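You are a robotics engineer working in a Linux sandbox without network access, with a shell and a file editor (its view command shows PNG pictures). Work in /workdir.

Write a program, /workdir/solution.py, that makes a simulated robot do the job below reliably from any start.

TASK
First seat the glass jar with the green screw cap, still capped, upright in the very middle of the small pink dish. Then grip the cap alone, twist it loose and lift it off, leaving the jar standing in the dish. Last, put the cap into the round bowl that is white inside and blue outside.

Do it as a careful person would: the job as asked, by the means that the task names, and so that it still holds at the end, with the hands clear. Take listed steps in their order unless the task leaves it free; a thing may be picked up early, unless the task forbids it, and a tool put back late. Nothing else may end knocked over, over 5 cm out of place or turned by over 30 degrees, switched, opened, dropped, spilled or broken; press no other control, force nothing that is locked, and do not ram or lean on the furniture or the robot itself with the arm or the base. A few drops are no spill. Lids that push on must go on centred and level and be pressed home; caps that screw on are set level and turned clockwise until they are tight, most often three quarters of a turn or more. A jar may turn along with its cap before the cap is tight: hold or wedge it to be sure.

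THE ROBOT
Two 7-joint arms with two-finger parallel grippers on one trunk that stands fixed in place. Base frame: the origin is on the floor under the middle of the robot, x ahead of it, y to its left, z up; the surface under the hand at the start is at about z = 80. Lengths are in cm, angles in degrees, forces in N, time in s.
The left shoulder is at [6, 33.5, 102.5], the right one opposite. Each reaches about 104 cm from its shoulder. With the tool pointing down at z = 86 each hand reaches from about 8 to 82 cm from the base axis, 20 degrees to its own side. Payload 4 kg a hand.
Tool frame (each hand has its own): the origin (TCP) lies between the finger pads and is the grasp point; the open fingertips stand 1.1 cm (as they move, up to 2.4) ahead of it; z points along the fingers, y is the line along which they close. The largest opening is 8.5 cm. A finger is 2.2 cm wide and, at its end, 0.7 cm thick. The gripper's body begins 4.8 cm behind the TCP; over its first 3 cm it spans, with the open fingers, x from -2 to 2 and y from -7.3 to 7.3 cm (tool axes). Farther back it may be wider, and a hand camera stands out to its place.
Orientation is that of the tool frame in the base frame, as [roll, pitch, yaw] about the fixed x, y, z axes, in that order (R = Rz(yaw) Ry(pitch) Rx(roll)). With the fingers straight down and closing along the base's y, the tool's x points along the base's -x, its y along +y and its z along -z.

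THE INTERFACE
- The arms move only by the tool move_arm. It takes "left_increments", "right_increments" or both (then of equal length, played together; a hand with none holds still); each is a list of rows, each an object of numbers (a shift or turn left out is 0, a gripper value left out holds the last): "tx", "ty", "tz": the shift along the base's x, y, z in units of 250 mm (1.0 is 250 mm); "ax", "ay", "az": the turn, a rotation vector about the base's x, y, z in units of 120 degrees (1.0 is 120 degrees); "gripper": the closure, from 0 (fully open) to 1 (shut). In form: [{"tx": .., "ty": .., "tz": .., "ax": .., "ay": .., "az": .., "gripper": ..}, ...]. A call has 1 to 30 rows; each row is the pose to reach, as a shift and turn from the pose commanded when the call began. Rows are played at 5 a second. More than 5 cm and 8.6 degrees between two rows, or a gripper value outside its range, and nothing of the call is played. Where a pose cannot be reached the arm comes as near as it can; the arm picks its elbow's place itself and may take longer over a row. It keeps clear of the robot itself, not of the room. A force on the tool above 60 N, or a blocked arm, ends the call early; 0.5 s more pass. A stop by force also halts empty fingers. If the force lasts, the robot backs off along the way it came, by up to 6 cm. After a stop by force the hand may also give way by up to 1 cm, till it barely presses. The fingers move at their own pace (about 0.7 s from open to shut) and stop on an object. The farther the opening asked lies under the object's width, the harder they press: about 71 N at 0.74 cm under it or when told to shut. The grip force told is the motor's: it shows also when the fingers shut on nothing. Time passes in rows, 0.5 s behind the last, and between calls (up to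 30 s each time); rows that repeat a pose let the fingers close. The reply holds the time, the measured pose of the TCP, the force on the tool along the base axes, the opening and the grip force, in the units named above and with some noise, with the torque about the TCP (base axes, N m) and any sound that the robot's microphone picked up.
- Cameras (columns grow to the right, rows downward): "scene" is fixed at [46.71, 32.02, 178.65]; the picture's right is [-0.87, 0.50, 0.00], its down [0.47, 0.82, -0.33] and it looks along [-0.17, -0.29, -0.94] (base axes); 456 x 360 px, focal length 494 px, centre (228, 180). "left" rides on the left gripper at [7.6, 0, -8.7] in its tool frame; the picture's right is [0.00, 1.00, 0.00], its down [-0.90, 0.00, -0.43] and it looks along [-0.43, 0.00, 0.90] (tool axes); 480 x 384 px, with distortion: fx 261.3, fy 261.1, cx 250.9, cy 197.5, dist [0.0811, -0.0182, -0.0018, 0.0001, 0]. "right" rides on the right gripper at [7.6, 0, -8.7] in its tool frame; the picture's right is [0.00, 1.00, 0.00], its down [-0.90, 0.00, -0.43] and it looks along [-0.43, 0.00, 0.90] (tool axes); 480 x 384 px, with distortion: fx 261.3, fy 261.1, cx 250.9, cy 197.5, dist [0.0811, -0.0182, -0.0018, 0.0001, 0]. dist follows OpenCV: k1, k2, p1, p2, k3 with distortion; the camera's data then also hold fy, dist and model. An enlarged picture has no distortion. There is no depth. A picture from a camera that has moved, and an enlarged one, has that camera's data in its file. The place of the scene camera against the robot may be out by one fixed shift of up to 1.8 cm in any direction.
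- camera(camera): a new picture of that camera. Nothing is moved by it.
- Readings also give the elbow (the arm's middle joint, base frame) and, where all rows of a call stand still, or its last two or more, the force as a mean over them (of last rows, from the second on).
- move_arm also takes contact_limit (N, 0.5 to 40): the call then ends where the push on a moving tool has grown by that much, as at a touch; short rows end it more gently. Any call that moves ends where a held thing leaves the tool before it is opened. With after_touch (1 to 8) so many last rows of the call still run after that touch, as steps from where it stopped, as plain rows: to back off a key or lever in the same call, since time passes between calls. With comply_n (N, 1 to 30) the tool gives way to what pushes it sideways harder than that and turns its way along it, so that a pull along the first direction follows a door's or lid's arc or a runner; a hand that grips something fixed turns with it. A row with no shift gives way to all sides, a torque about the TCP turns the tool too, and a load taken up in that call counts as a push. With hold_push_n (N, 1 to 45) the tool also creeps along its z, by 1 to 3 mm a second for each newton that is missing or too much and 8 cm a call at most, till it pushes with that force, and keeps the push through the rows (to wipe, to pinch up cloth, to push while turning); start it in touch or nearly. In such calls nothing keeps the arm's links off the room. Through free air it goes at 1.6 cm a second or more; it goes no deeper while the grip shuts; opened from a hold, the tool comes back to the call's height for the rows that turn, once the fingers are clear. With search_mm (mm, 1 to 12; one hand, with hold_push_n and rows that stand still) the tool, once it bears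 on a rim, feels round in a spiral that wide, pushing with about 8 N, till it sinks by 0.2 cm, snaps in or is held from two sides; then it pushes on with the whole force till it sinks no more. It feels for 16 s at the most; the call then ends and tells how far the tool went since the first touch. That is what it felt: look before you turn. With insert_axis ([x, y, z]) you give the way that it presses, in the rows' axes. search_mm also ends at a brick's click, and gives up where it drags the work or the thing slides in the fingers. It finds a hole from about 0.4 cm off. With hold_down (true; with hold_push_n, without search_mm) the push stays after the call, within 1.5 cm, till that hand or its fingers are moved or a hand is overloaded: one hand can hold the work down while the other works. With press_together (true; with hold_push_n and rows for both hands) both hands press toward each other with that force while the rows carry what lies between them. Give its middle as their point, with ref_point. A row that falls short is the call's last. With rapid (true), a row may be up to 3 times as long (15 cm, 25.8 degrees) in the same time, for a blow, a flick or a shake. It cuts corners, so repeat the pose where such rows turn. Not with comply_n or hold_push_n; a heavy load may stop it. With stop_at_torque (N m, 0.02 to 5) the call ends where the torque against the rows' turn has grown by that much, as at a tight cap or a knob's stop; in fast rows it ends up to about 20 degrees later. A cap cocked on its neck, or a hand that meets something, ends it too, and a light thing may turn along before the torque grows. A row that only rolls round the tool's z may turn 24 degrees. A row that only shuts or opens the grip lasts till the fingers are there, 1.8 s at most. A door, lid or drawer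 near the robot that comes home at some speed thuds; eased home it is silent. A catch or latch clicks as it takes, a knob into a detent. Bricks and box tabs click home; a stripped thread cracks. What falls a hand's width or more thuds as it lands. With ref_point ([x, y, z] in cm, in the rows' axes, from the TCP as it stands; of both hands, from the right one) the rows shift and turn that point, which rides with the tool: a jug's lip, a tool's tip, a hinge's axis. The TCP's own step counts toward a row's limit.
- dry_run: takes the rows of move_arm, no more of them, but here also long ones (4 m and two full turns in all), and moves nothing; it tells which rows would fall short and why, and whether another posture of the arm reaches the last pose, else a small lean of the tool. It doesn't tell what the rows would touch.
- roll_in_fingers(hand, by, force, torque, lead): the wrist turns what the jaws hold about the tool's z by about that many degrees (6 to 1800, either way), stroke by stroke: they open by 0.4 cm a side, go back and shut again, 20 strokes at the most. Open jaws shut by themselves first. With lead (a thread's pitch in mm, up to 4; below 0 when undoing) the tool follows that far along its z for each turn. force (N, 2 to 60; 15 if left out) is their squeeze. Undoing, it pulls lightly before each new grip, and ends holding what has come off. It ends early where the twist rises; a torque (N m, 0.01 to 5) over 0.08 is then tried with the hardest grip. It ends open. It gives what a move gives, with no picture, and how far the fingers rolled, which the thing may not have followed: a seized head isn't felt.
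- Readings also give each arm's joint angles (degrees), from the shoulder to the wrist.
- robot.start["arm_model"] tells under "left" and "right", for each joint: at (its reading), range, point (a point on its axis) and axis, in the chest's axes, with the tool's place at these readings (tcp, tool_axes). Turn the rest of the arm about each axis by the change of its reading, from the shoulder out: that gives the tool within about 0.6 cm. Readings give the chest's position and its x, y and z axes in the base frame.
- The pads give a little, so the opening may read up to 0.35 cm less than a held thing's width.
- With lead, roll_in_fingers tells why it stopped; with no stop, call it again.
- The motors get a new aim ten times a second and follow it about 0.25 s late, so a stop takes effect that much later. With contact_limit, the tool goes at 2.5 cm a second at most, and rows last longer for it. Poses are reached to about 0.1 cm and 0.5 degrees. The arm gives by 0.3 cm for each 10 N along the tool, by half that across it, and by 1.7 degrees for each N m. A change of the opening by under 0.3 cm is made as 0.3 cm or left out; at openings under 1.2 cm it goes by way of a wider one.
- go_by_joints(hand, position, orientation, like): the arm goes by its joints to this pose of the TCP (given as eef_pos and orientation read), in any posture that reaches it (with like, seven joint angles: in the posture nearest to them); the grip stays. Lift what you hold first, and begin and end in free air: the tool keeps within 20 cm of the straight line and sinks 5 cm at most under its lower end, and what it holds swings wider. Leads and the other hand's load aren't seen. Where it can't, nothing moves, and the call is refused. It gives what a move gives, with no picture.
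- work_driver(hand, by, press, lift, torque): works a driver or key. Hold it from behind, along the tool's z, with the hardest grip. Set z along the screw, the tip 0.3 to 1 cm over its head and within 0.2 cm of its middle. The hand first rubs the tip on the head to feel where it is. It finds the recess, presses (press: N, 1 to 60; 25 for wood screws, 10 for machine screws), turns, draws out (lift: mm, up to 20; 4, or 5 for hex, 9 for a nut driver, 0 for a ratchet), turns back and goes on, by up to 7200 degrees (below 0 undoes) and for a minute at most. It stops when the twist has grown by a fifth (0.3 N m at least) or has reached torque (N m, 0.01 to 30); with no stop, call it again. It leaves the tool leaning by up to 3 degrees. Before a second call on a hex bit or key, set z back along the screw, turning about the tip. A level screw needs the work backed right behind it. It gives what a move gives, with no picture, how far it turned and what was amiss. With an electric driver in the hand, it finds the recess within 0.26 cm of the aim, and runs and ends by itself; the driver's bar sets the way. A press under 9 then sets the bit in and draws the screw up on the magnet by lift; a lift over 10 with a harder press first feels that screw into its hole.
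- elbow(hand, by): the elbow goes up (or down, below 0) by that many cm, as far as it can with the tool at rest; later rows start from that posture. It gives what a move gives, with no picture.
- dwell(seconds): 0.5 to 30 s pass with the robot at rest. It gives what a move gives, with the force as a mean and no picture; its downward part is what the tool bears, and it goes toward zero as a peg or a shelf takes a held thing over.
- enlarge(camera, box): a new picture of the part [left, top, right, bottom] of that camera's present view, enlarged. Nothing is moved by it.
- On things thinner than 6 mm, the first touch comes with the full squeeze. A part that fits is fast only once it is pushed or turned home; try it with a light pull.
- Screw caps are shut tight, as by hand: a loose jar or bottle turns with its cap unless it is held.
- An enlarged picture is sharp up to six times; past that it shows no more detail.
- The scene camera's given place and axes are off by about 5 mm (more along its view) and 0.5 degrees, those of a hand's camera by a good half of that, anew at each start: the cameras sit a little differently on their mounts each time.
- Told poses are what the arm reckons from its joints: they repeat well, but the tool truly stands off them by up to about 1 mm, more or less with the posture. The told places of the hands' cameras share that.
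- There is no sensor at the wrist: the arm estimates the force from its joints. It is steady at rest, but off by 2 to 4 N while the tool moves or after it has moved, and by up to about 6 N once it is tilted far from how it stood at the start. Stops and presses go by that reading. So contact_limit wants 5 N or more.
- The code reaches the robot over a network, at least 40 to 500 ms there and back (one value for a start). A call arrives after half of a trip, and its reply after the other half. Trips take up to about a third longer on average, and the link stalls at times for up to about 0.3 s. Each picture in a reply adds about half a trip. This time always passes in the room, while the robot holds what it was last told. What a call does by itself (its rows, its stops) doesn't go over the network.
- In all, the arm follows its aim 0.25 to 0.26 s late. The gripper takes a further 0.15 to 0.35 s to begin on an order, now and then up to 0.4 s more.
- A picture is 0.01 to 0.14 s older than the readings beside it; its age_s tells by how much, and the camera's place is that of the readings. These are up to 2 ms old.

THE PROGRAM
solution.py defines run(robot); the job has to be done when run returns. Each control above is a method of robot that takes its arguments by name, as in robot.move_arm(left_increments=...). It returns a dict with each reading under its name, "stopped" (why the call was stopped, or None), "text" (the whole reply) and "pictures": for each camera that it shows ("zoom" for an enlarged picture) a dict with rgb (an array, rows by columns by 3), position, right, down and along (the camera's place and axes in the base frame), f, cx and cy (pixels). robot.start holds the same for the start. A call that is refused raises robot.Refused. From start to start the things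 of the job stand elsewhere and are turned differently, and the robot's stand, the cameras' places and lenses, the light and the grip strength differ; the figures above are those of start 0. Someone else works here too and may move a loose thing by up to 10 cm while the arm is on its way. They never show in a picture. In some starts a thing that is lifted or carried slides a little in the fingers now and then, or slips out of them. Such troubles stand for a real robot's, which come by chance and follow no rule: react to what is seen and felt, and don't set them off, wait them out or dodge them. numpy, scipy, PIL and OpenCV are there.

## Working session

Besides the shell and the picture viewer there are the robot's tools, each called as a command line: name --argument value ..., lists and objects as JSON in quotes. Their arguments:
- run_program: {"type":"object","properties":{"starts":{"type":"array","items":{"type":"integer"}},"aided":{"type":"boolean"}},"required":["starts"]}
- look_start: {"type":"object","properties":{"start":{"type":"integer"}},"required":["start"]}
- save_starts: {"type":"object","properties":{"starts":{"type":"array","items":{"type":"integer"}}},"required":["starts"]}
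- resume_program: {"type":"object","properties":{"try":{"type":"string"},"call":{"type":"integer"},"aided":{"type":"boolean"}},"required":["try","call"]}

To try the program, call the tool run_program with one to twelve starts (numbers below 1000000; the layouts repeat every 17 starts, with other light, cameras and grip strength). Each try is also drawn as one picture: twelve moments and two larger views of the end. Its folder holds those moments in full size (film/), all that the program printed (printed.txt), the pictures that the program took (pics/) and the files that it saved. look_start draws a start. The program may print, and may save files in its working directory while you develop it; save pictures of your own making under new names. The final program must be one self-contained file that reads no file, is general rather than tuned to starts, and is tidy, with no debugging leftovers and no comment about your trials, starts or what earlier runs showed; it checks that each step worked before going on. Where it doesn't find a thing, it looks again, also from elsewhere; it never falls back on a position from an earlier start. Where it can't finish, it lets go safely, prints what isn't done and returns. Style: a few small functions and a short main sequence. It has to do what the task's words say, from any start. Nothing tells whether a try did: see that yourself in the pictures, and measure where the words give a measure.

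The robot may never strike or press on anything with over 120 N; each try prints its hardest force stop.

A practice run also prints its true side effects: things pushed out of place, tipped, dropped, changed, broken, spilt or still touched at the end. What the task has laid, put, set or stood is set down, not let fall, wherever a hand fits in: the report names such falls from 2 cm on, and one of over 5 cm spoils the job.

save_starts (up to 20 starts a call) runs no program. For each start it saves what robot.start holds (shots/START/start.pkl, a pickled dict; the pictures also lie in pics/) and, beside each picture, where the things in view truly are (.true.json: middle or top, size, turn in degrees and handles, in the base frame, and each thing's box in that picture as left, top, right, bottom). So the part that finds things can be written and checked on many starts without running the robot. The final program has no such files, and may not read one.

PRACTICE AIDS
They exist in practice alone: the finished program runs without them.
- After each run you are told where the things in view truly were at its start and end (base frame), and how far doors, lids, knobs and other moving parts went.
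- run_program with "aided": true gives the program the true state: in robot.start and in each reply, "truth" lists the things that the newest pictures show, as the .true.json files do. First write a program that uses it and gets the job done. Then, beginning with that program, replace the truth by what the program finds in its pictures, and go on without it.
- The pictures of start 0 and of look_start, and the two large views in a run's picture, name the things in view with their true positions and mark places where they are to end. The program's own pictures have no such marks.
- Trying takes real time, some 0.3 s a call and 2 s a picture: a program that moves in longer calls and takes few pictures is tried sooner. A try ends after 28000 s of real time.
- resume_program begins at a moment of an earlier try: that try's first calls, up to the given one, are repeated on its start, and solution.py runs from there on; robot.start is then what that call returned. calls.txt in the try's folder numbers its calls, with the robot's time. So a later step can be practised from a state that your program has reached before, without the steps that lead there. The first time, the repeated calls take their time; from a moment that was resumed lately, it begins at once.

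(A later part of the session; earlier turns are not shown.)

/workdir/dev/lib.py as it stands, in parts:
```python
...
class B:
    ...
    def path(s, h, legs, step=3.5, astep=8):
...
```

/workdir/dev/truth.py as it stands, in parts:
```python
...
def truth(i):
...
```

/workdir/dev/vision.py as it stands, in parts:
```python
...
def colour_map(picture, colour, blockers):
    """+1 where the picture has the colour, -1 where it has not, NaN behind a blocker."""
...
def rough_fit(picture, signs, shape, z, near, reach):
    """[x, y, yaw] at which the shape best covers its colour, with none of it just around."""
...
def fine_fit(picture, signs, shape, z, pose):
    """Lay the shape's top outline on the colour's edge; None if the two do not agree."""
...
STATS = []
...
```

```bash
cd /workdir; ls; ls dev; cat dev/vision.py; cat dev/tv.py
```

```text
dev
pics
runs
shots
solution.py
start0
a.png
b.png
cam.py
flip.py
kin.py
lib.py
ortho.py
scene0.png
scene1.png
scene2.png
sheet.py
tab.py
truth.py
tv.py
vision.py
from collections import namedtuple

import cv2
import numpy as np
from scipy.spatial.transform import Rotation

# ---------------------------------------------------------------- seeing

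Shape = namedtuple("Shape", "name colour half corner depth")
CAP = Shape("cap", "green", (3.05, 3.05), 3.05, 1.5)
DISH = Shape("dish", "pink", (5.5, 4.0), 0.9, 1.8)
BOWL = Shape("bowl", "white", (7.15, 7.15), 7.15, 0.0)


def unit(angle):
    """The level unit vector (or one row for each) at an angle in degrees."""
    return np.stack([np.cos(np.radians(angle)), np.sin(np.radians(angle))], -1)


def turned(points, angle):
    return points @ np.array([unit(angle), unit(angle + 90)])


def to_pixels(picture, points):
    """Column and row at which the picture shows these base-frame points."""
    rays = points - picture["position"]
    depth = np.maximum(rays @ picture["along"], 0.1)
    x, y = rays @ picture["right"] / depth, rays @ picture["down"] / depth
    k1, k2, p1, p2, k3 = picture.get("dist", np.zeros(5))
    r2 = np.minimum(x * x + y * y, 2.0)
    scale = 1 + r2 * (k1 + r2 * (k2 + r2 * k3))
    u = x * scale + 2 * p1 * x * y + p2 * (r2 + 2 * x * x)
    v = y * scale + 2 * p2 * x * y + p1 * (r2 + 2 * y * y)
    return np.stack([picture["cx"] + picture["f"] * u,
                     picture["cy"] + picture.get("fy", picture["f"]) * v], -1)


def colour_map(picture, colour, blockers):
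    """+1 where the picture has the colour, -1 where it has not, NaN behind a blocker."""
    rgb = cv2.GaussianBlur(picture["rgb"].astype(np.float32), (0, 0), 0.7) + 4
    red, green, blue = np.log(rgb).transpose(2, 0, 1)
    r, b = red - green, blue - green
    if colour == "green":
        margins = [-0.22 - r, -0.13 - b, green - np.log(45)]
    elif colour == "pink":
        margins = [b + 0.02, r - 0.05, r + b - 0.14, r - b + 0.1, red - np.log(80)]
    else:
        margins = [0.38 - r + b, r - b + 0.2, 0.2 - abs(r + b), blue - np.median(blue) - 0.25]
    signs = np.clip(np.min(margins, axis=0) / 0.04, -1, 1).astype(np.float32)
    for body in blockers:
        corners = np.clip(to_pixels(picture, body), -5000, 5000).astype(np.int32)
        cv2.fillConvexPoly(signs, cv2.convexHull(corners), np.nan)
    return signs


def sample(picture, signs, xy, z):
    """The colour map at a grid of points on the level plane of height z."""
    pixels = to_pixels(picture, np.dstack([xy, np.full(xy.shape[:2], z)])).astype(np.float32)
    return cv2.remap(signs, pixels, None, cv2.INTER_LINEAR, borderValue=np.nan)


def grid(centre, half, step):
    ticks = np.arange(-round(half / step), round(half / step) + 1) * step
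    return np.dstack(np.meshgrid(ticks, ticks)) + centre


def core_point(shape, points):
    """Nearest points of the rectangle which, grown by the corner radius, is the shape."""
    limit = np.array(shape.half) - shape.corner
    return np.clip(points, -limit, limit)


def rough_fit(picture, signs, shape, z, near, reach):
    """[x, y, yaw] at which the shape best covers its colour, with none of it just around."""
    size = shape.half[0] + 3
    places = grid(near, reach + size, 0.25)
    view = np.nan_to_num(sample(picture, signs, places, z - shape.depth / 2))
    allowed = abs(places - near).max(2) <= reach
    best = (-np.inf, None)
    for yaw in range(0, 180, 180 if shape.half[0] == shape.half[1] else 6):
        local = turned(grid(0, size, 0.25), -yaw)
        gap = np.linalg.norm(local - core_point(shape, local), axis=2) - shape.corner
        score = (cv2.filter2D(view, -1, np.float32(gap < 0))
                 - 3 * cv2.filter2D(np.maximum(view, 0), -1, np.float32(abs(gap - 0.9) < 0.7)))
        score[~allowed] = -np.inf
        if score.max() > best[0]:
            best = (score.max(), np.r_[places.reshape(-1, 2)[score.argmax()], yaw])
    return best[1]


def fine_fit(picture, signs, shape, z, pose):
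    """Lay the shape's top outline on the colour's edge; None if the two do not agree."""
    around = unit(np.arange(0, 360, 3.0)) * (np.array(shape.half) + 1.5)
    core = core_point(shape, around)
    outward = (around - core) / np.linalg.norm(around - core, axis=1, keepdims=True)
    camera = picture["position"]
    pixel = (camera[2] - z) / picture["f"]
    for reach in np.array([0.9, 0.6, 0.25, 0.25]) + 2 * pixel:
        normal = turned(outward, pose[2])
        arm = turned(core, pose[2]) + shape.corner * normal
        steps = np.linspace(-reach, reach, 31)[None, :, None]
        across = sample(picture, signs, pose[:2] + arm[:, None] + steps * normal[:, None], z)
        side_wall = shape.depth * ((camera[:2] - pose[:2] - arm) * normal).sum(1) / (camera[2] - z)
        visible = np.isfinite(across).all(1) & (side_wall < 0.15)
        edge = visible & (across[:, 0] > 0) & (across[:, -1] < 0)
        if edge.sum() < 20:
            return None
        shift = across[edge].mean(1) * reach
        lever = np.radians(arm[:, 0] * normal[:, 1] - arm[:, 1] * normal[:, 0])
        slopes = np.c_[normal, lever][edge]
        miss = shift
        for _ in range(6):
            weight = 1 / np.hypot(1, miss / (0.05 + pixel))
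            change = np.linalg.lstsq(slopes * weight[:, None], shift * weight, rcond=1e-4)[0]
            miss = shift - slopes @ change
        pose = pose + change
    good = (abs(miss) < 0.12 + pixel).sum()
    STATS[:] = [good, edge.sum(), visible.sum(), np.median(miss), np.std(miss)]
    return pose if good >= max(20, 0.5 * visible.sum()) else None
STATS = []


def find(picture, shape, z, near=(45, 5), reach=32, blockers=()):
    """[x, y, yaw] of the shape whose top is at height z, or None."""
    signs = colour_map(picture, shape.colour, blockers)
    pose = rough_fit(picture, signs, shape, z, np.array(near[:2], float), reach)
    return fine_fit(picture, signs, shape, z, pose)


def hand_bodies(position, rotation, width, load):
    """Convex bodies, as points in the base frame, that block a hand camera's view."""
    w = width / 2
    outlines = [[(w - 0.15, 2.3), (w + 1.3, 2.3), (w - 0.15, -2.5), (w + 1.8, -2.5)],
                [(w - 0.4, -1.6), (w + 3.8, -1.6), (1.0, -6.0), (7.5, -7.0)],
                [(0, -4.4), (3, -4.4), (0, -8), (3, -8)]]
    bodies = [[(x, side * y, z) for y, z in outline for x in (-half, half)]
              for outline, half in zip(outlines, (1.4, 2.1, 2.1)) for side in (-1, 1)]
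    if load:
        bodies.append([(*(radius * u), z) for radius, z in load for u in unit(np.arange(0, 360, 15))])
    return [position + rotation.apply(body) for body in bodies]
import sys,pickle,time,numpy as np,cv2
sys.path.insert(0,'/workdir/dev'); from truth import truth
import vision as V
from scipy.spatial.transform import Rotation
np.set_printoptions(precision=2,suppress=True,linewidth=200)
res={}; t0=time.time(); mounts=[]
for i in range(34):
    s=pickle.load(open(f'/workdir/shots/{i}/start.pkl','rb')); T=truth(i)
    for c in ['scene','left','right']:
        p=s['pictures'][c]; bl=[]
        if c!='scene':
            R=Rotation.from_euler('xyz',s[c+'_orientation'],degrees=True); P=np.array(s[c+'_eef_pos'])
            bl=V.hand_bodies(P,R,s[c+'_width'],None); mounts.append(np.r_[R.inv().apply(p['position']-P),R.inv().apply(p['along']),p['f']])
        for sh,z in ((V.CAP,91.1),(V.DISH,81.8),(V.BOWL,86.8)):
            V.STATS[:]=[]
            r=V.find(p,sh,z,blockers=bl); t=T[sh.name]
            px=V.to_pixels(p,np.r_[t[:2],z]); inview=20<px[0]<440 and 20<px[1]<(340 if c=='scene' else 235)
            k=(c=='scene',sh.name); d=res.setdefault(k,dict(ok=[],miss=[],bad=[],st=[]))
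            if r is None:
                if inview: d['miss'].append((i,c[0]))
            else:
                e=r-t; e[2]=(e[2]+90)%180-90
                if np.hypot(*e[:2])>3 or (sh is V.DISH and abs(e[2])>10): d['bad'].append((i,c,r.round(1),np.array(V.STATS)))
                else: d['ok'].append(e); d['st'].append(list(V.STATS))
for k,d in res.items():
    e=np.array(d['ok']); print(k,len(e),'mean',e.mean(0),'sd',e.std(0),'stats',np.median(d['st'],0),'\n   miss',d['miss'],'\n   bad',d['bad'])
print(time.time()-t0); m=np.array(mounts); print(m.min(0),m.max(0))
```

```bash
cd /workdir; cat dev/lib.py; cat dev/kin.py; cat dev/flip.py; cat dev/truth.py; cat dev/sheet.py; cat solution.py
```

```text
import numpy as np, cv2
from scipy.spatial.transform import Rotation as Rot

def tool_rot(heading, dip):
    """fingers point along heading, dip degrees under level; camera on the upper/outer side"""
    h, d = np.radians([heading, dip])
    z = np.array([np.cos(h)*np.cos(d), np.sin(h)*np.cos(d), -np.sin(d)])
    x = np.array([np.cos(h)*np.sin(d), np.sin(h)*np.sin(d), np.cos(d)])
    return Rot.from_matrix(np.column_stack([x, np.cross(z, x), z]))

class B:
    def __init__(s, robot):
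        s.r = robot; s.last = robot.start
    def call(s, name, **k):
        r = getattr(s.r, name)(**k)
        s.last = {**s.last, **r}
        if r.get('stopped'): print('STOPPED', name, r['stopped'])
        return r
    def pose(s, h):
        return np.array(s.last[h+'_eef_pos']), Rot.from_euler('xyz', s.last[h+'_orientation'], degrees=True)
    def rows(s, h, pos, rot=None, step=3.5, astep=8, grip=None):
        p, r = s.pose(h)
        d = np.array(pos)-p; w = np.degrees((rot*r.inv()).as_rotvec()) if rot is not None else np.zeros(3)
        n = int(max(1, np.ceil(np.linalg.norm(d)/step), np.ceil(np.linalg.norm(w)/astep)))
        rows = [dict(zip(['tx','ty','tz','ax','ay','az'], map(float, np.r_[d/25, w/120]*k/n))) for k in range(1, n+1)]
        if grip is not None:
            for row in rows: row['gripper'] = grip
        return rows
    def move(s, h, pos, rot=None, step=3.5, astep=8, grip=None, **k):
        rows = s.rows(h, pos, rot, step, astep, grip)
        if len(rows) > 30:
            s.call('move_arm', **{h+'_increments': rows[:25]}, **k)
            return s.move(h, pos, rot, step, astep, grip, **k)
        return s.call('move_arm', **{h+'_increments': rows}, **k)
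    def grip(s, h, g):
        return s.call('move_arm', **{h+'_increments': [{'gripper': g}]})
    def go(s, h, pos, rot, **k):
        return s.call('go_by_joints', hand=h, position=[float(v) for v in pos], orientation=[float(v) for v in rot.as_euler('xyz', degrees=True)], **k)
    def show(s, tag, h):
        L = s.last
        print(tag, 't', L['t'], h, L[h+'_eef_pos'], L[h+'_orientation'], 'F', L[h+'_force'], 'T', L[h+'_torque'], 'w', L[h+'_width'], L[h+'_grip_force'], 'q', L[h+'_joint angles'], 'elb', L[h+'_elbow'], 'stop', L['stopped'])
    def truth(s, name, top=False):
        for t in s.last['truth']:
            if t['name'] == name and ('top' in t) == top: return t
    def heading(s, h):
        p, r = s.pose(h); m = r.as_matrix(); v = m[:2, 0] + m[:2, 2]
        seen = np.degrees(np.arctan2(v[1], v[0]))
        side = 1 if h == 'left' else -1
        guess = np.degrees(np.arctan2(p[1]-33.5*side, p[0]-6)) - side*s.last[h+'_joint angles'][6]
        return seen + 360*round((guess-seen)/360), np.degrees(np.arctan2(-m[2, 2], m[2, 0]))
    def path(s, h, legs, step=3.5, astep=8):
        p0, r0 = s.pose(h); a = np.r_[p0, s.heading(h)]; rows = []
        for leg in legs:
            b = np.array(leg, float)
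            n = int(max(1, np.ceil(np.linalg.norm(b[:3]-a[:3])/step), np.ceil(np.linalg.norm(b[3:]-a[3:])/astep)))
            for q in np.linspace(a, b, n+1)[1:]:
                w = np.degrees((tool_rot(*q[3:])*r0.inv()).as_rotvec())
                rows.append((q, dict(zip(['tx','ty','tz','ax','ay','az'], map(float, np.r_[(q[:3]-p0)/25, w/120])))))
            a = b
        return rows
    def mv(s, h, leg, step=3.5, astep=8, **k):
        while True:
            rows = s.path(h, [leg], step, astep)
            r = s.call('move_arm', **{h+'_increments': [x[1] for x in rows[:20]]}, **k)
            if len(rows) <= 20 or r['stopped']: return r
    def extra(s, r):
        return {k: v for k, v in r.items() if k not in s.r.start and k not in ('truth',)}
import pickle,numpy as np,sys
from scipy.spatial.transform import Rotation as Rot
from scipy.optimize import least_squares
sys.path.insert(0,'/workdir/dev')
from lib import tool_rot
M=pickle.load(open('/workdir/shots/0/start.pkl','rb'))['arm_model']
def fk(h,q):
    m=M[h]; R=np.eye(3); t=np.array([0,0,102.5]); pts=[]
    for a,p,q0,qi in zip(m['axis'],m['point'],m['at'],q):
        p=np.array(p); a=np.array(a)/np.linalg.norm(a); pts.append(R@p+t)
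        r=Rot.from_rotvec(a*np.radians(qi-q0)).as_matrix()
        t=t+R@(p-r@p); R=R@r
    return R@np.array(m['tcp'])+t, R@np.array(m['tool_axes']).T, np.array(pts)
def ik(h,pos,hd,dip,q0):
    Rt=tool_rot(hd,dip)
    def f(q):
        p,R,_=fk(h,q); return np.r_[p-pos,30*(Rot.from_matrix(R)*Rt.inv()).as_rotvec(),0.02*q[2]]
    r=least_squares(f,q0); return r.x,np.abs(r.fun[:6]).max()
DISH={0:(60.3,15),1:(53,4.7),2:(44.1,21.9),3:(26.2,22.1),4:(48.9,14.4),5:(53.6,19.2),6:(64.7,27),7:(38.8,16.9),8:(39.2,14.8),9:(54.1,21.3),10:(32.8,21),11:(44,19.6),12:(49.5,28.3),13:(56.1,9.8),14:(53.4,4.3),15:(48.6,21),16:(38.7,12.9)}
BOWL={0:(36.3,5.8),1:(49.7,-13.5),2:(60.6,-12.2),3:(50.4,-10),4:(36.7,-17.8),5:(36.7,-7.9),6:(53.3,-8.2),7:(45.6,-11),8:(48.9,-14.2),9:(45.4,-15.4),10:(57.4,-15.3),11:(34.4,1.8),12:(45,-.8),13:(48.7,-6.8),14:(61.5,-14.5),15:(41.9,-16.7),16:(59.3,-7.5)}
SH={'left':np.array([6,33.5]),'right':np.array([6,-33.5])}
def options(h,J,B,dip=18):
    out=[]
    J=np.array(J);B=np.array(B)
    for psi in (range(-130,1,10) if h=='left' else range(0,111,10)):
        u=np.array([np.cos(np.radians(psi)),np.sin(np.radians(psi))])
        w=[np.linalg.norm(J-s*u-SH[h]) for s in (30,37.6)]
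        s=np.clip((J-B)@u,0,24); c=np.linalg.norm(J-s*u-B)
        out.append((psi,min(w),c,J-37.6*u))
    return out
if __name__=='__main__':
    np.set_printoptions(precision=0,suppress=True,linewidth=200)
    for i in DISH:
        d=np.linalg.norm(np.array(DISH[i])-SH['right']); h='left' if d<66 else 'right'
        ok=[(p,round(w),round(c),W) for p,w,c,W in options(h,DISH[i],BOWL[i]) if w>28 and c>14]
        print(i,round(d),h,[o[0] for o in ok])
        for p,w,c,W in ([ok[-1]] if h=='left' else [min(ok,key=lambda o:abs(o[0]-45))]):
            u=np.array([np.cos(np.radians(p)),np.sin(np.radians(p))]); s=-1 if h=='left' else 1
            az=np.degrees(np.arctan2(*(W-SH[h])[::-1]))
            for back,z in ((8,98),(0.5,85.6)):
                q,e=ik(h,np.r_[np.array(DISH[i])-back*u,z],p,18,[s*az,40,0,125,-s*(p-az),-60,0])
                print('     ',p,'az',round(az),q,round(e,2),'elbow',fk(h,q)[2][3],'wrist',fk(h,q)[2][5])
from kin import *
np.set_printoptions(precision=0,suppress=True,linewidth=200)
PSI={0:60,1:-60,2:40,3:-100,4:-70,5:30,6:40,7:-80,8:-80,9:40,10:-90,11:-70,12:40,13:10,14:-60,15:40,16:-80}
box=np.array([[x,y,z] for x,y,z in [(0,4.9,1.1),(0,-4.9,1.1),(0,7.3,-5),(0,-7.3,-5),(10,0,-9),(-5.4,0,-9),(8,5.5,-14),(8,-5.5,-14),(5,0,-31),(-5,0,-31),(0,5,-31),(0,-5,-31)]])
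def sweep(h,qs):
    P=[];dev=0
    for a,b in zip(qs,qs[1:]):
        pa,pb=fk(h,a)[0],fk(h,b)[0]
        for t in np.linspace(0,1,30):
            p,R,_=fk(h,a+(b-a)*t); P.append(p+box@R.T)
            s=np.clip((p-pa)@(pb-pa)/((pb-pa)@(pb-pa)),0,1); dev=max(dev,np.linalg.norm(p-pa-s*(pb-pa)))
    P=np.vstack(P); cab=P[(P[:,0]>36)&(P[:,2]<124)]
    return 'maxx %.0f maxy %.0f minz %.0f miny(x>36) %.0f dev %.0f'%(P[:,0].max(),P[:,1].max(),P[:,2].min(),cab[:,1].min(),dev)
for i,p in PSI.items():
    h='left' if p<0 else 'right'; s=-1 if h=='left' else 1
    u=np.array([np.cos(np.radians(p)),np.sin(np.radians(p))]); J=np.array(DISH[i])
    W=J-36*u; az=np.degrees(np.arctan2(*(W-SH[h])[::-1]))
    qh,e=ik(h,np.r_[J-8*u,102],p,20,[s*az,35,0,125,s*(p-az),-60,0])
    a=np.array([np.cos(np.radians(az)),np.sin(np.radians(az))])
    q0,e0=ik(h,np.r_[SH[h]+24*a,112],az,90,[s*az,-10,0,105,0,85,0])
    q1,e1=ik(h,np.r_[SH[h]+46*a,124],az,10,[s*az,-20,0,130,0,-15,0])
    print(i,h,round(az),qh,'direct:',sweep(h,[q0,qh]),'| via:',sweep(h,[q0,q1,qh]))
print(q0,q1,e0,e1)
import json,glob,numpy as np
def truth(i):
    th={}
    for j in (i%17,i%17+17):
      for c in ['scene','left','right']:
        for t in json.load(open(f'/workdir/shots/{j}/pics/000_{c}.true.json'))['things']:
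            th.setdefault((t['name'],'top' in t),t)
    d=th[('jewellery dish',True)]
    return dict(cap=np.r_[th[('lid',False)]['centre'][:2],0],dish=np.r_[d['top'][:2],d['yaw']],bowl=np.r_[th[('cereal bowl',True)]['top'][:2],0])
import sys,glob,cv2,numpy as np,os
R=sys.argv[1]; pat=sys.argv[2] if len(sys.argv)>2 else ''
fs=[f for f in sorted(glob.glob(R+'/pics/*.png')) if any(p in os.path.basename(f) for p in pat.split(','))]
if len(sys.argv)>3: a,b=map(int,sys.argv[3].split(':')); fs=fs[a:b]
ims=[]
for f in fs:
    im=cv2.resize(cv2.imread(f),(400,320)); cv2.putText(im,os.path.basename(f)[:-4],(4,16),0,.55,(0,0,255),2); ims.append(im)
while len(ims)%4: ims.append(ims[0]*0)
cv2.imwrite('/workdir/dev/a.png',np.vstack([np.hstack(ims[k:k+4]) for k in range(0,len(ims),4)]))
import numpy as np, cv2
from scipy.spatial.transform import Rotation as Rot

def tool_rot(heading, dip):
    """fingers point along heading, dip degrees under level; camera on the upper/outer side"""
    h, d = np.radians([heading, dip])
    z = np.array([np.cos(h)*np.cos(d), np.sin(h)*np.cos(d), -np.sin(d)])
    x = np.array([np.cos(h)*np.sin(d), np.sin(h)*np.sin(d), np.cos(d)])
    return Rot.from_matrix(np.column_stack([x, np.cross(z, x), z]))

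class B:
    def __init__(s, robot):
        s.r = robot; s.last = robot.start
    def call(s, name, **k):
        r = getattr(s.r, name)(**k)
        s.last = {**s.last, **r}
        if r.get('stopped'): print('STOPPED', name, r['stopped'])
        return r
    def pose(s, h):
        return np.array(s.last[h+'_eef_pos']), Rot.from_euler('xyz', s.last[h+'_orientation'], degrees=True)
    def rows(s, h, pos, rot=None, step=3.5, astep=8, grip=None):
        p, r = s.pose(h)
        d = np.array(pos)-p; w = np.degrees((rot*r.inv()).as_rotvec()) if rot is not None else np.zeros(3)
        n = int(max(1, np.ceil(np.linalg.norm(d)/step), np.ceil(np.linalg.norm(w)/astep)))
        rows = [dict(zip(['tx','ty','tz','ax','ay','az'], map(float, np.r_[d/25, w/120]*k/n))) for k in range(1, n+1)]
        if grip is not None:
            for row in rows: row['gripper'] = grip
        return rows
    def move(s, h, pos, rot=None, step=3.5, astep=8, grip=None, **k):
        rows = s.rows(h, pos, rot, step, astep, grip)
        if len(rows) > 30:
            s.call('move_arm', **{h+'_increments': rows[:25]}, **k)
            return s.move(h, pos, rot, step, astep, grip, **k)
        return s.call('move_arm', **{h+'_increments': rows}, **k)
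    def grip(s, h, g):
        return s.call('move_arm', **{h+'_increments': [{'gripper': g}]})
    def go(s, h, pos, rot, **k):
        return s.call('go_by_joints', hand=h, position=[float(v) for v in pos], orientation=[float(v) for v in rot.as_euler('xyz', degrees=True)], **k)
    def show(s, tag, h):
        L = s.last
        print(tag, 't', L['t'], h, L[h+'_eef_pos'], L[h+'_orientation'], 'F', L[h+'_force'], 'T', L[h+'_torque'], 'w', L[h+'_width'], L[h+'_grip_force'], 'q', L[h+'_joint angles'], 'elb', L[h+'_elbow'], 'stop', L['stopped'])
    def truth(s, name, top=False):
        for t in s.last['truth']:
            if t['name'] == name and ('top' in t) == top: return t
    def heading(s, h):
        p, r = s.pose(h); m = r.as_matrix(); v = m[:2, 0] + m[:2, 2]
        seen = np.degrees(np.arctan2(v[1], v[0]))
        side = 1 if h == 'left' else -1
        guess = np.degrees(np.arctan2(p[1]-33.5*side, p[0]-6)) - side*s.last[h+'_joint angles'][6]
        return seen + 360*round((guess-seen)/360), np.degrees(np.arctan2(-m[2, 2], m[2, 0]))
    def path(s, h, legs, step=3.5, astep=8):
        p0, r0 = s.pose(h); a = np.r_[p0, s.heading(h)]; rows = []
        for leg in legs:
            b = np.array(leg, float)
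            n = int(max(1, np.ceil(np.linalg.norm(b[:3]-a[:3])/step), np.ceil(np.linalg.norm(b[3:]-a[3:])/astep)))
            for q in np.linspace(a, b, n+1)[1:]:
                w = np.degrees((tool_rot(*q[3:])*r0.inv()).as_rotvec())
                rows.append((q, dict(zip(['tx','ty','tz','ax','ay','az'], map(float, np.r_[(q[:3]-p0)/25, w/120])))))
            a = b
        return rows
    def mv(s, h, leg, step=3.5, astep=8, **k):
        while True:
            rows = s.path(h, [leg], step, astep)
            r = s.call('move_arm', **{h+'_increments': [x[1] for x in rows[:20]]}, **k)
            if len(rows) <= 20 or r['stopped']: return r
    def extra(s, r):
        return {k: v for k, v in r.items() if k not in s.r.start and k not in ('truth',)}
def tr(b, tag):
    b.call('camera', camera='left')
    print(tag, [(t['name'], t.get('centre'), t.get('yaw'), t.get('tilt')) for t in b.last['truth'] if t['name'] in ('mint jar', 'lid', 'jewellery dish') and 'centre' in t])
def sh(b, tag):
    L = b.last
    print(tag, L['t'], 'R', L['right_eef_pos'], L['right_orientation'][2], L['right_force'], L['right_torque'][2], L['right_width'], 'L', L['left_eef_pos'], L['left_force'], (L['stopped'] or '')[:20], [k for k in L if 'sound' in k or 'heard' in k])
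def rel(b, h, dz, turn, n, **k):
    return b.call('move_arm', **{h+'_increments': [{'tz': dz/25*i/n, 'az': turn/120*i/n} for i in range(1, n+1)]}, **k)
def run(robot):
    b = B(robot); T, H = 'right', 'left'
    b.call('dwell', seconds=0.5)
    c = [48.95, 14.4]; z = 92.0
    b.mv(T, [*c, z, 75, 90])
    for k in range(12):
        b.grip(T, 1.0); sh(b, 'grip')
        rel(b, T, 0.05, 70, 16 if k == 0 else 9); sh(b, 'turn')
        z0 = b.last['right_eef_pos'][2]
        rel(b, T, 0.6, 0, 3); sh(b, 'pull'); tr(b, 'pulled')
        if b.last['right_eef_pos'][2] - z0 > 0.45:
            r = rel(b, T, 3, 0, 8, contact_limit=8); sh(b, 'pull2'); tr(b, 'off'); b.call('camera', camera=T); break
        rel(b, T, -0.6, 0, 2)
        b.grip(T, 0.12); rel(b, T, 0, -70, 5); sh(b, 'back')
```

```bash
cd /workdir; cat > dev/tb.py <<'E'
import sys,pickle,time,numpy as np,cv2
sys.path.insert(0,'/workdir/dev'); from truth import truth
import vision as V
ims=[]
for i,c in [(4,'scene'),(5,'scene'),(11,'scene'),(14,'scene'),(0,'right'),(1,'right'),(13,'left'),(26,'right')]:
    s=pickle.load(open(f'/workdir/shots/{i}/start.pkl','rb')); T=truth(i)
    p=s['pictures'][c]
    m=V.colour_map(p,'white',[])
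    a=cv2.resize(p['rgb'][...,::-1],(400,320)); b=cv2.resize(np.dstack([((m+1)*127).astype(np.uint8)]*3),(400,320))
    ims.append(np.hstack([a,b]))
cv2.imwrite('dev/a.png',np.vstack([np.hstack(ims[k:k+2]) for k in range(0,8,2)]))
E
python3 dev/tb.py
```

```text
(no output)
```

View /workdir/dev/a.png

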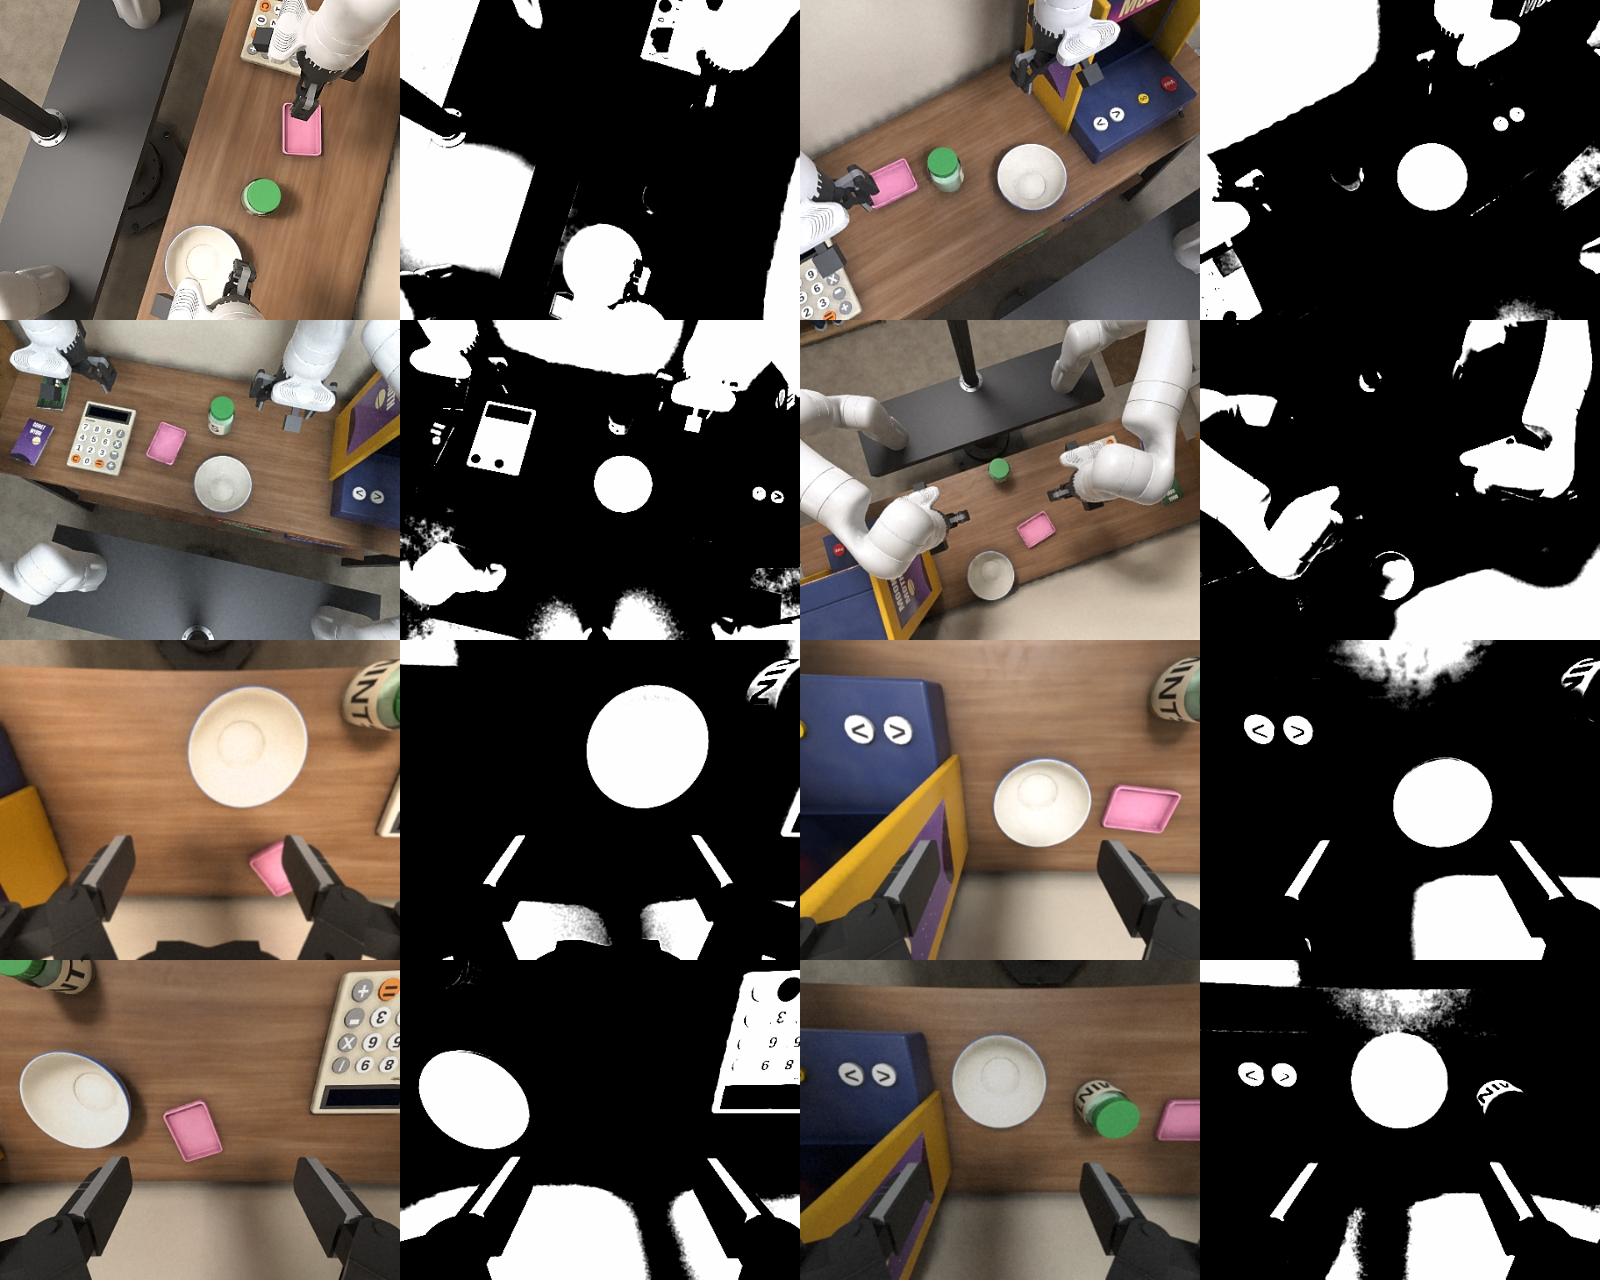

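```bash
cd /workdir; cat > dev/tb2.py <<'E'
import sys,pickle,time,numpy as np,cv2
sys.path.insert(0,'/workdir/dev'); from truth import truth
import vision as V
np.set_printoptions(precision=2,suppress=True,linewidth=200)
for i,c in [(4,'scene'),(5,'scene'),(11,'scene'),(14,'scene'),(0,'right'),(1,'right'),(13,'left'),(26,'right'),(3,'right'),(9,'right')]:
    s=pickle.load(open(f'/workdir/shots/{i}/start.pkl','rb')); T=truth(i)
    p=s['pictures'][c]
    m=V.colour_map(p,'white',[])
    r=V.rough_fit(p,m,V.BOWL,86.8,np.array([45,5.]),32)
    V.STATS[:]=[]
    f=V.fine_fit(p,m,V.BOWL,86.8,r)
    print(i,c,T['bowl'],r,f,np.array(V.STATS))
E
python3 dev/tb2.py; python3 - <<'E'
import json
for t in json.load(open('/workdir/shots/0/pics/000_right.true.json'))['things']: print(t)
E
```

```text
4 scene [ 36.7 -17.8   0. ] [ 35.25 -17.5    0.  ] None [ 58.    74.   120.     0.04   0.23]
5 scene [36.7 -7.9  0. ] [37.25 -7.75  0.  ] None [ 57.    90.   120.     0.18   0.19]
11 scene [34.4  1.8  0. ] [35.75  1.5   0.  ] None [ 57.   120.   120.     0.35   0.15]
14 scene [ 61.5 -14.5   0. ] [ 76.5  -10.75   0.  ] None [32.   35.   88.    0.01  0.25]
0 right [36.3  5.8  0. ] [36.25  5.5   0.  ] None [ 58.    85.   120.     0.11   0.16]
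1 right [ 49.7 -13.5   0. ] [ 49.5  -12.75   0.  ] None [ 50.    62.   120.     0.05   0.15]
13 left [48.7 -6.8  0. ] [48.25 -6.75  0.  ] None [ 53.    74.   120.     0.09   0.16]
26 right [ 45.4 -15.4   0. ] [ 45.75 -15.75   0.  ] None [ 48.    65.   120.     0.09   0.18]
3 right [ 50.4 -10.    0. ] [ 50.75 -10.     0.  ] None [ 45.    59.   120.     0.08   0.18]
9 right [ 45.4 -15.4   0. ] [ 44.75 -15.25   0.  ] None [ 48.    68.   120.     0.1    0.19]
{'name': 'mint jar', 'centre': [30.1, 22.6, 85.4], 'size': [7.2, 7.2, 10.8], 'yaw': -1.0, 'tilt': 0, 'foot_top_z': [80.0, 90.8], 'box': [407, 15, 507, 110]}
{'name': 'jewellery dish', 'top': [60.3, 15.0, 80.3], 'size': [10.1, 7.1], 'yaw': 35.0}
{'name': 'lid', 'centre': [30.1, 22.6, 90.4], 'size': [6.1, 6.1, 1.5], 'yaw': -1.0, 'tilt': 0, 'foot_top_z': [89.6, 91.1], 'box': [474, 31, 506, 107]}
{'name': 'cereal bowl', 'top': [36.3, 5.8, 80.8], 'size': [5.4, 5.4], 'yaw': 25.0}
{'name': 'cereal bowl', 'centre': [36.3, 5.8, 83.4], 'size': [15.0, 14.8, 6.8], 'yaw': 25.0, 'tilt': 0, 'foot_top_z': [80.0, 86.8], 'box': [225, 53, 371, 201]}
{'name': 'calculator seven key', 'centre': [43.7, 43.1, 82.4], 'handles': [[43.7, 43.1, 82.6]], 'moves': 'slides', 'axis': [0.0, 0.0, -1.0], 'now': -0.0, 'shut_open': [0.0, 0.2]}
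{'name': 'calculator four key', 'centre': [40.5, 43.1, 82.4], 'handles': [[40.5, 43.1, 82.6]], 'moves': 'slides', 'axis': [0.0, 0.0, -1.0], 'now': -0.0, 'shut_open': [0.0, 0.2]}
{'name': 'calculator eight key', 'centre': [43.7, 39.7, 82.4], 'handles': [[43.7, 39.7, 82.6]], 'moves': 'slides', 'axis': [0.0, 0.0, -1.0], 'now': -0.0, 'shut_open': [0.0, 0.2]}
{'name': 'calculator one key', 'centre': [37.3, 43.1, 82.4], 'handles': [[37.3, 43.1, 82.6]], 'moves': 'slides', 'axis': [0.0, 0.0, -1.0], 'now': -0.0, 'shut_open': [0.0, 0.2]}
{'name': 'calculator five key', 'centre': [40.5, 39.7, 82.4], 'handles': [[40.5, 39.7, 82.6]], 'moves': 'slides', 'axis': [0.0, 0.0, -1.0], 'now': -0.0, 'shut_open': [0.0, 0.2]}
{'name': 'cased card', 'centre': [54.0, 57.0, 80.3], 'size': [8.0, 12.5, 0.7], 'yaw': -84.0, 'tilt': 0, 'foot_top_z': [80.0, 80.7]}
{'name': 'calculator two key', 'centre': [37.3, 39.7, 82.4], 'handles': [[37.3, 39.7, 82.6]], 'moves': 'slides', 'axis': [0.0, 0.0, -1.0], 'now': -0.0, 'shut_open': [0.0, 0.2]}
{'name': 'calculator clear key', 'centre': [34.1, 43.1, 82.4], 'handles': [[34.1, 43.1, 82.6]], 'moves': 'slides', 'axis': [0.0, 0.0, -1.0], 'now': -0.0, 'shut_open': [0.0, 0.2]}
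{'name': 'calculator nine key', 'centre': [43.7, 36.3, 82.4], 'handles': [[43.7, 36.3, 82.6]], 'moves': 'slides', 'axis': [0.0, 0.0, -1.0], 'now': -0.0, 'shut_open': [0.0, 0.2]}
{'name': 'calculator', 'centre': [42.0, 38.0, 81.1], 'size': [15.0, 20.0, 2.2], 'yaw': -90.0, 'tilt': 0, 'foot_top_z': [80.0, 82.2], 'box': [452, 106, 504, 236]}
{'name': 'cased card', 'centre': [37.0, 58.0, 80.3], 'size': [8.0, 12.5, 0.7], 'yaw': -98.0, 'tilt': 0, 'foot_top_z': [80.0, 80.7]}
```

```bash
cd /workdir; sed -i 's/(7.15, 7.15), 7.15, 0.0/(7.4, 7.4), 7.4, 0.0/; s/good = (abs(miss) < 0.12 + pixel).sum()/good = (abs(miss) < 0.04 * shape.half[0] + pixel).sum()/' dev/vision.py; python3 dev/tv.py; sed -i 's/blue - np.median(blue) - 0.25\]/blue - np.median(blue)]/' dev/vision.py;  python3 dev/tv.py | grep -A2 bowl
```

```text
(True, 'cap') 34 mean [-0.19 -0.13  0.  ] sd [0.75 0.7  0.  ] stats [80.5  81.5  81.5   0.03  0.06] 
   miss [] 
   bad []
(True, 'dish') 34 mean [-0.22 -0.3   0.09] sd [0.84 0.82 0.57] stats [80.5  81.5  86.    0.01  0.05] 
   miss [] 
   bad []
(True, 'bowl') 32 mean [-0.24  0.03  0.  ] sd [0.81 0.74 0.  ] stats [116.5  116.5  120.    -0.01   0.06] 
   miss [(14, 's'), (19, 's')] 
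   bad []
(False, 'cap') 39 mean [-0.12  0.03  0.  ] sd [0.3  0.33 0.  ] stats [70.   70.   70.   -0.    0.03] 
   miss [(22, 'r')] 
   bad []
(False, 'dish') 44 mean [-0.03  0.01  0.05] sd [0.3  0.29 0.37] stats [62.   62.   62.    0.01  0.03] 
   miss [] 
   bad []
(False, 'bowl') 42 mean [-0.04  0.01  0.  ] sd [0.24 0.28 0.  ] stats [100.   108.   116.     0.07   0.09] 
   miss [] 
   bad []
52.14037084579468
[  7.54  -0.07  -8.7   -0.43  -0.     0.9  261.3 ] [  7.69   0.11  -8.51  -0.43   0.     0.9  261.3 ]
(True, 'bowl') 33 mean [-0.32  0.06  0.  ] sd [0.83 0.73 0.  ] stats [120.   120.   120.     0.08   0.06] 
   miss [] 
   bad [(26, 'scene', array([45. , 34.5,  0. ]), array([ 66.  ,  73.  , 120.  ,  -0.09,   0.27]))]
--
(False, 'bowl') 41 mean [-0.03  0.01  0.  ] sd [0.26 0.26 0.  ] stats [ 80.    85.   120.     0.07   0.13] 
   miss [(11, 'r')] 
   bad []
```

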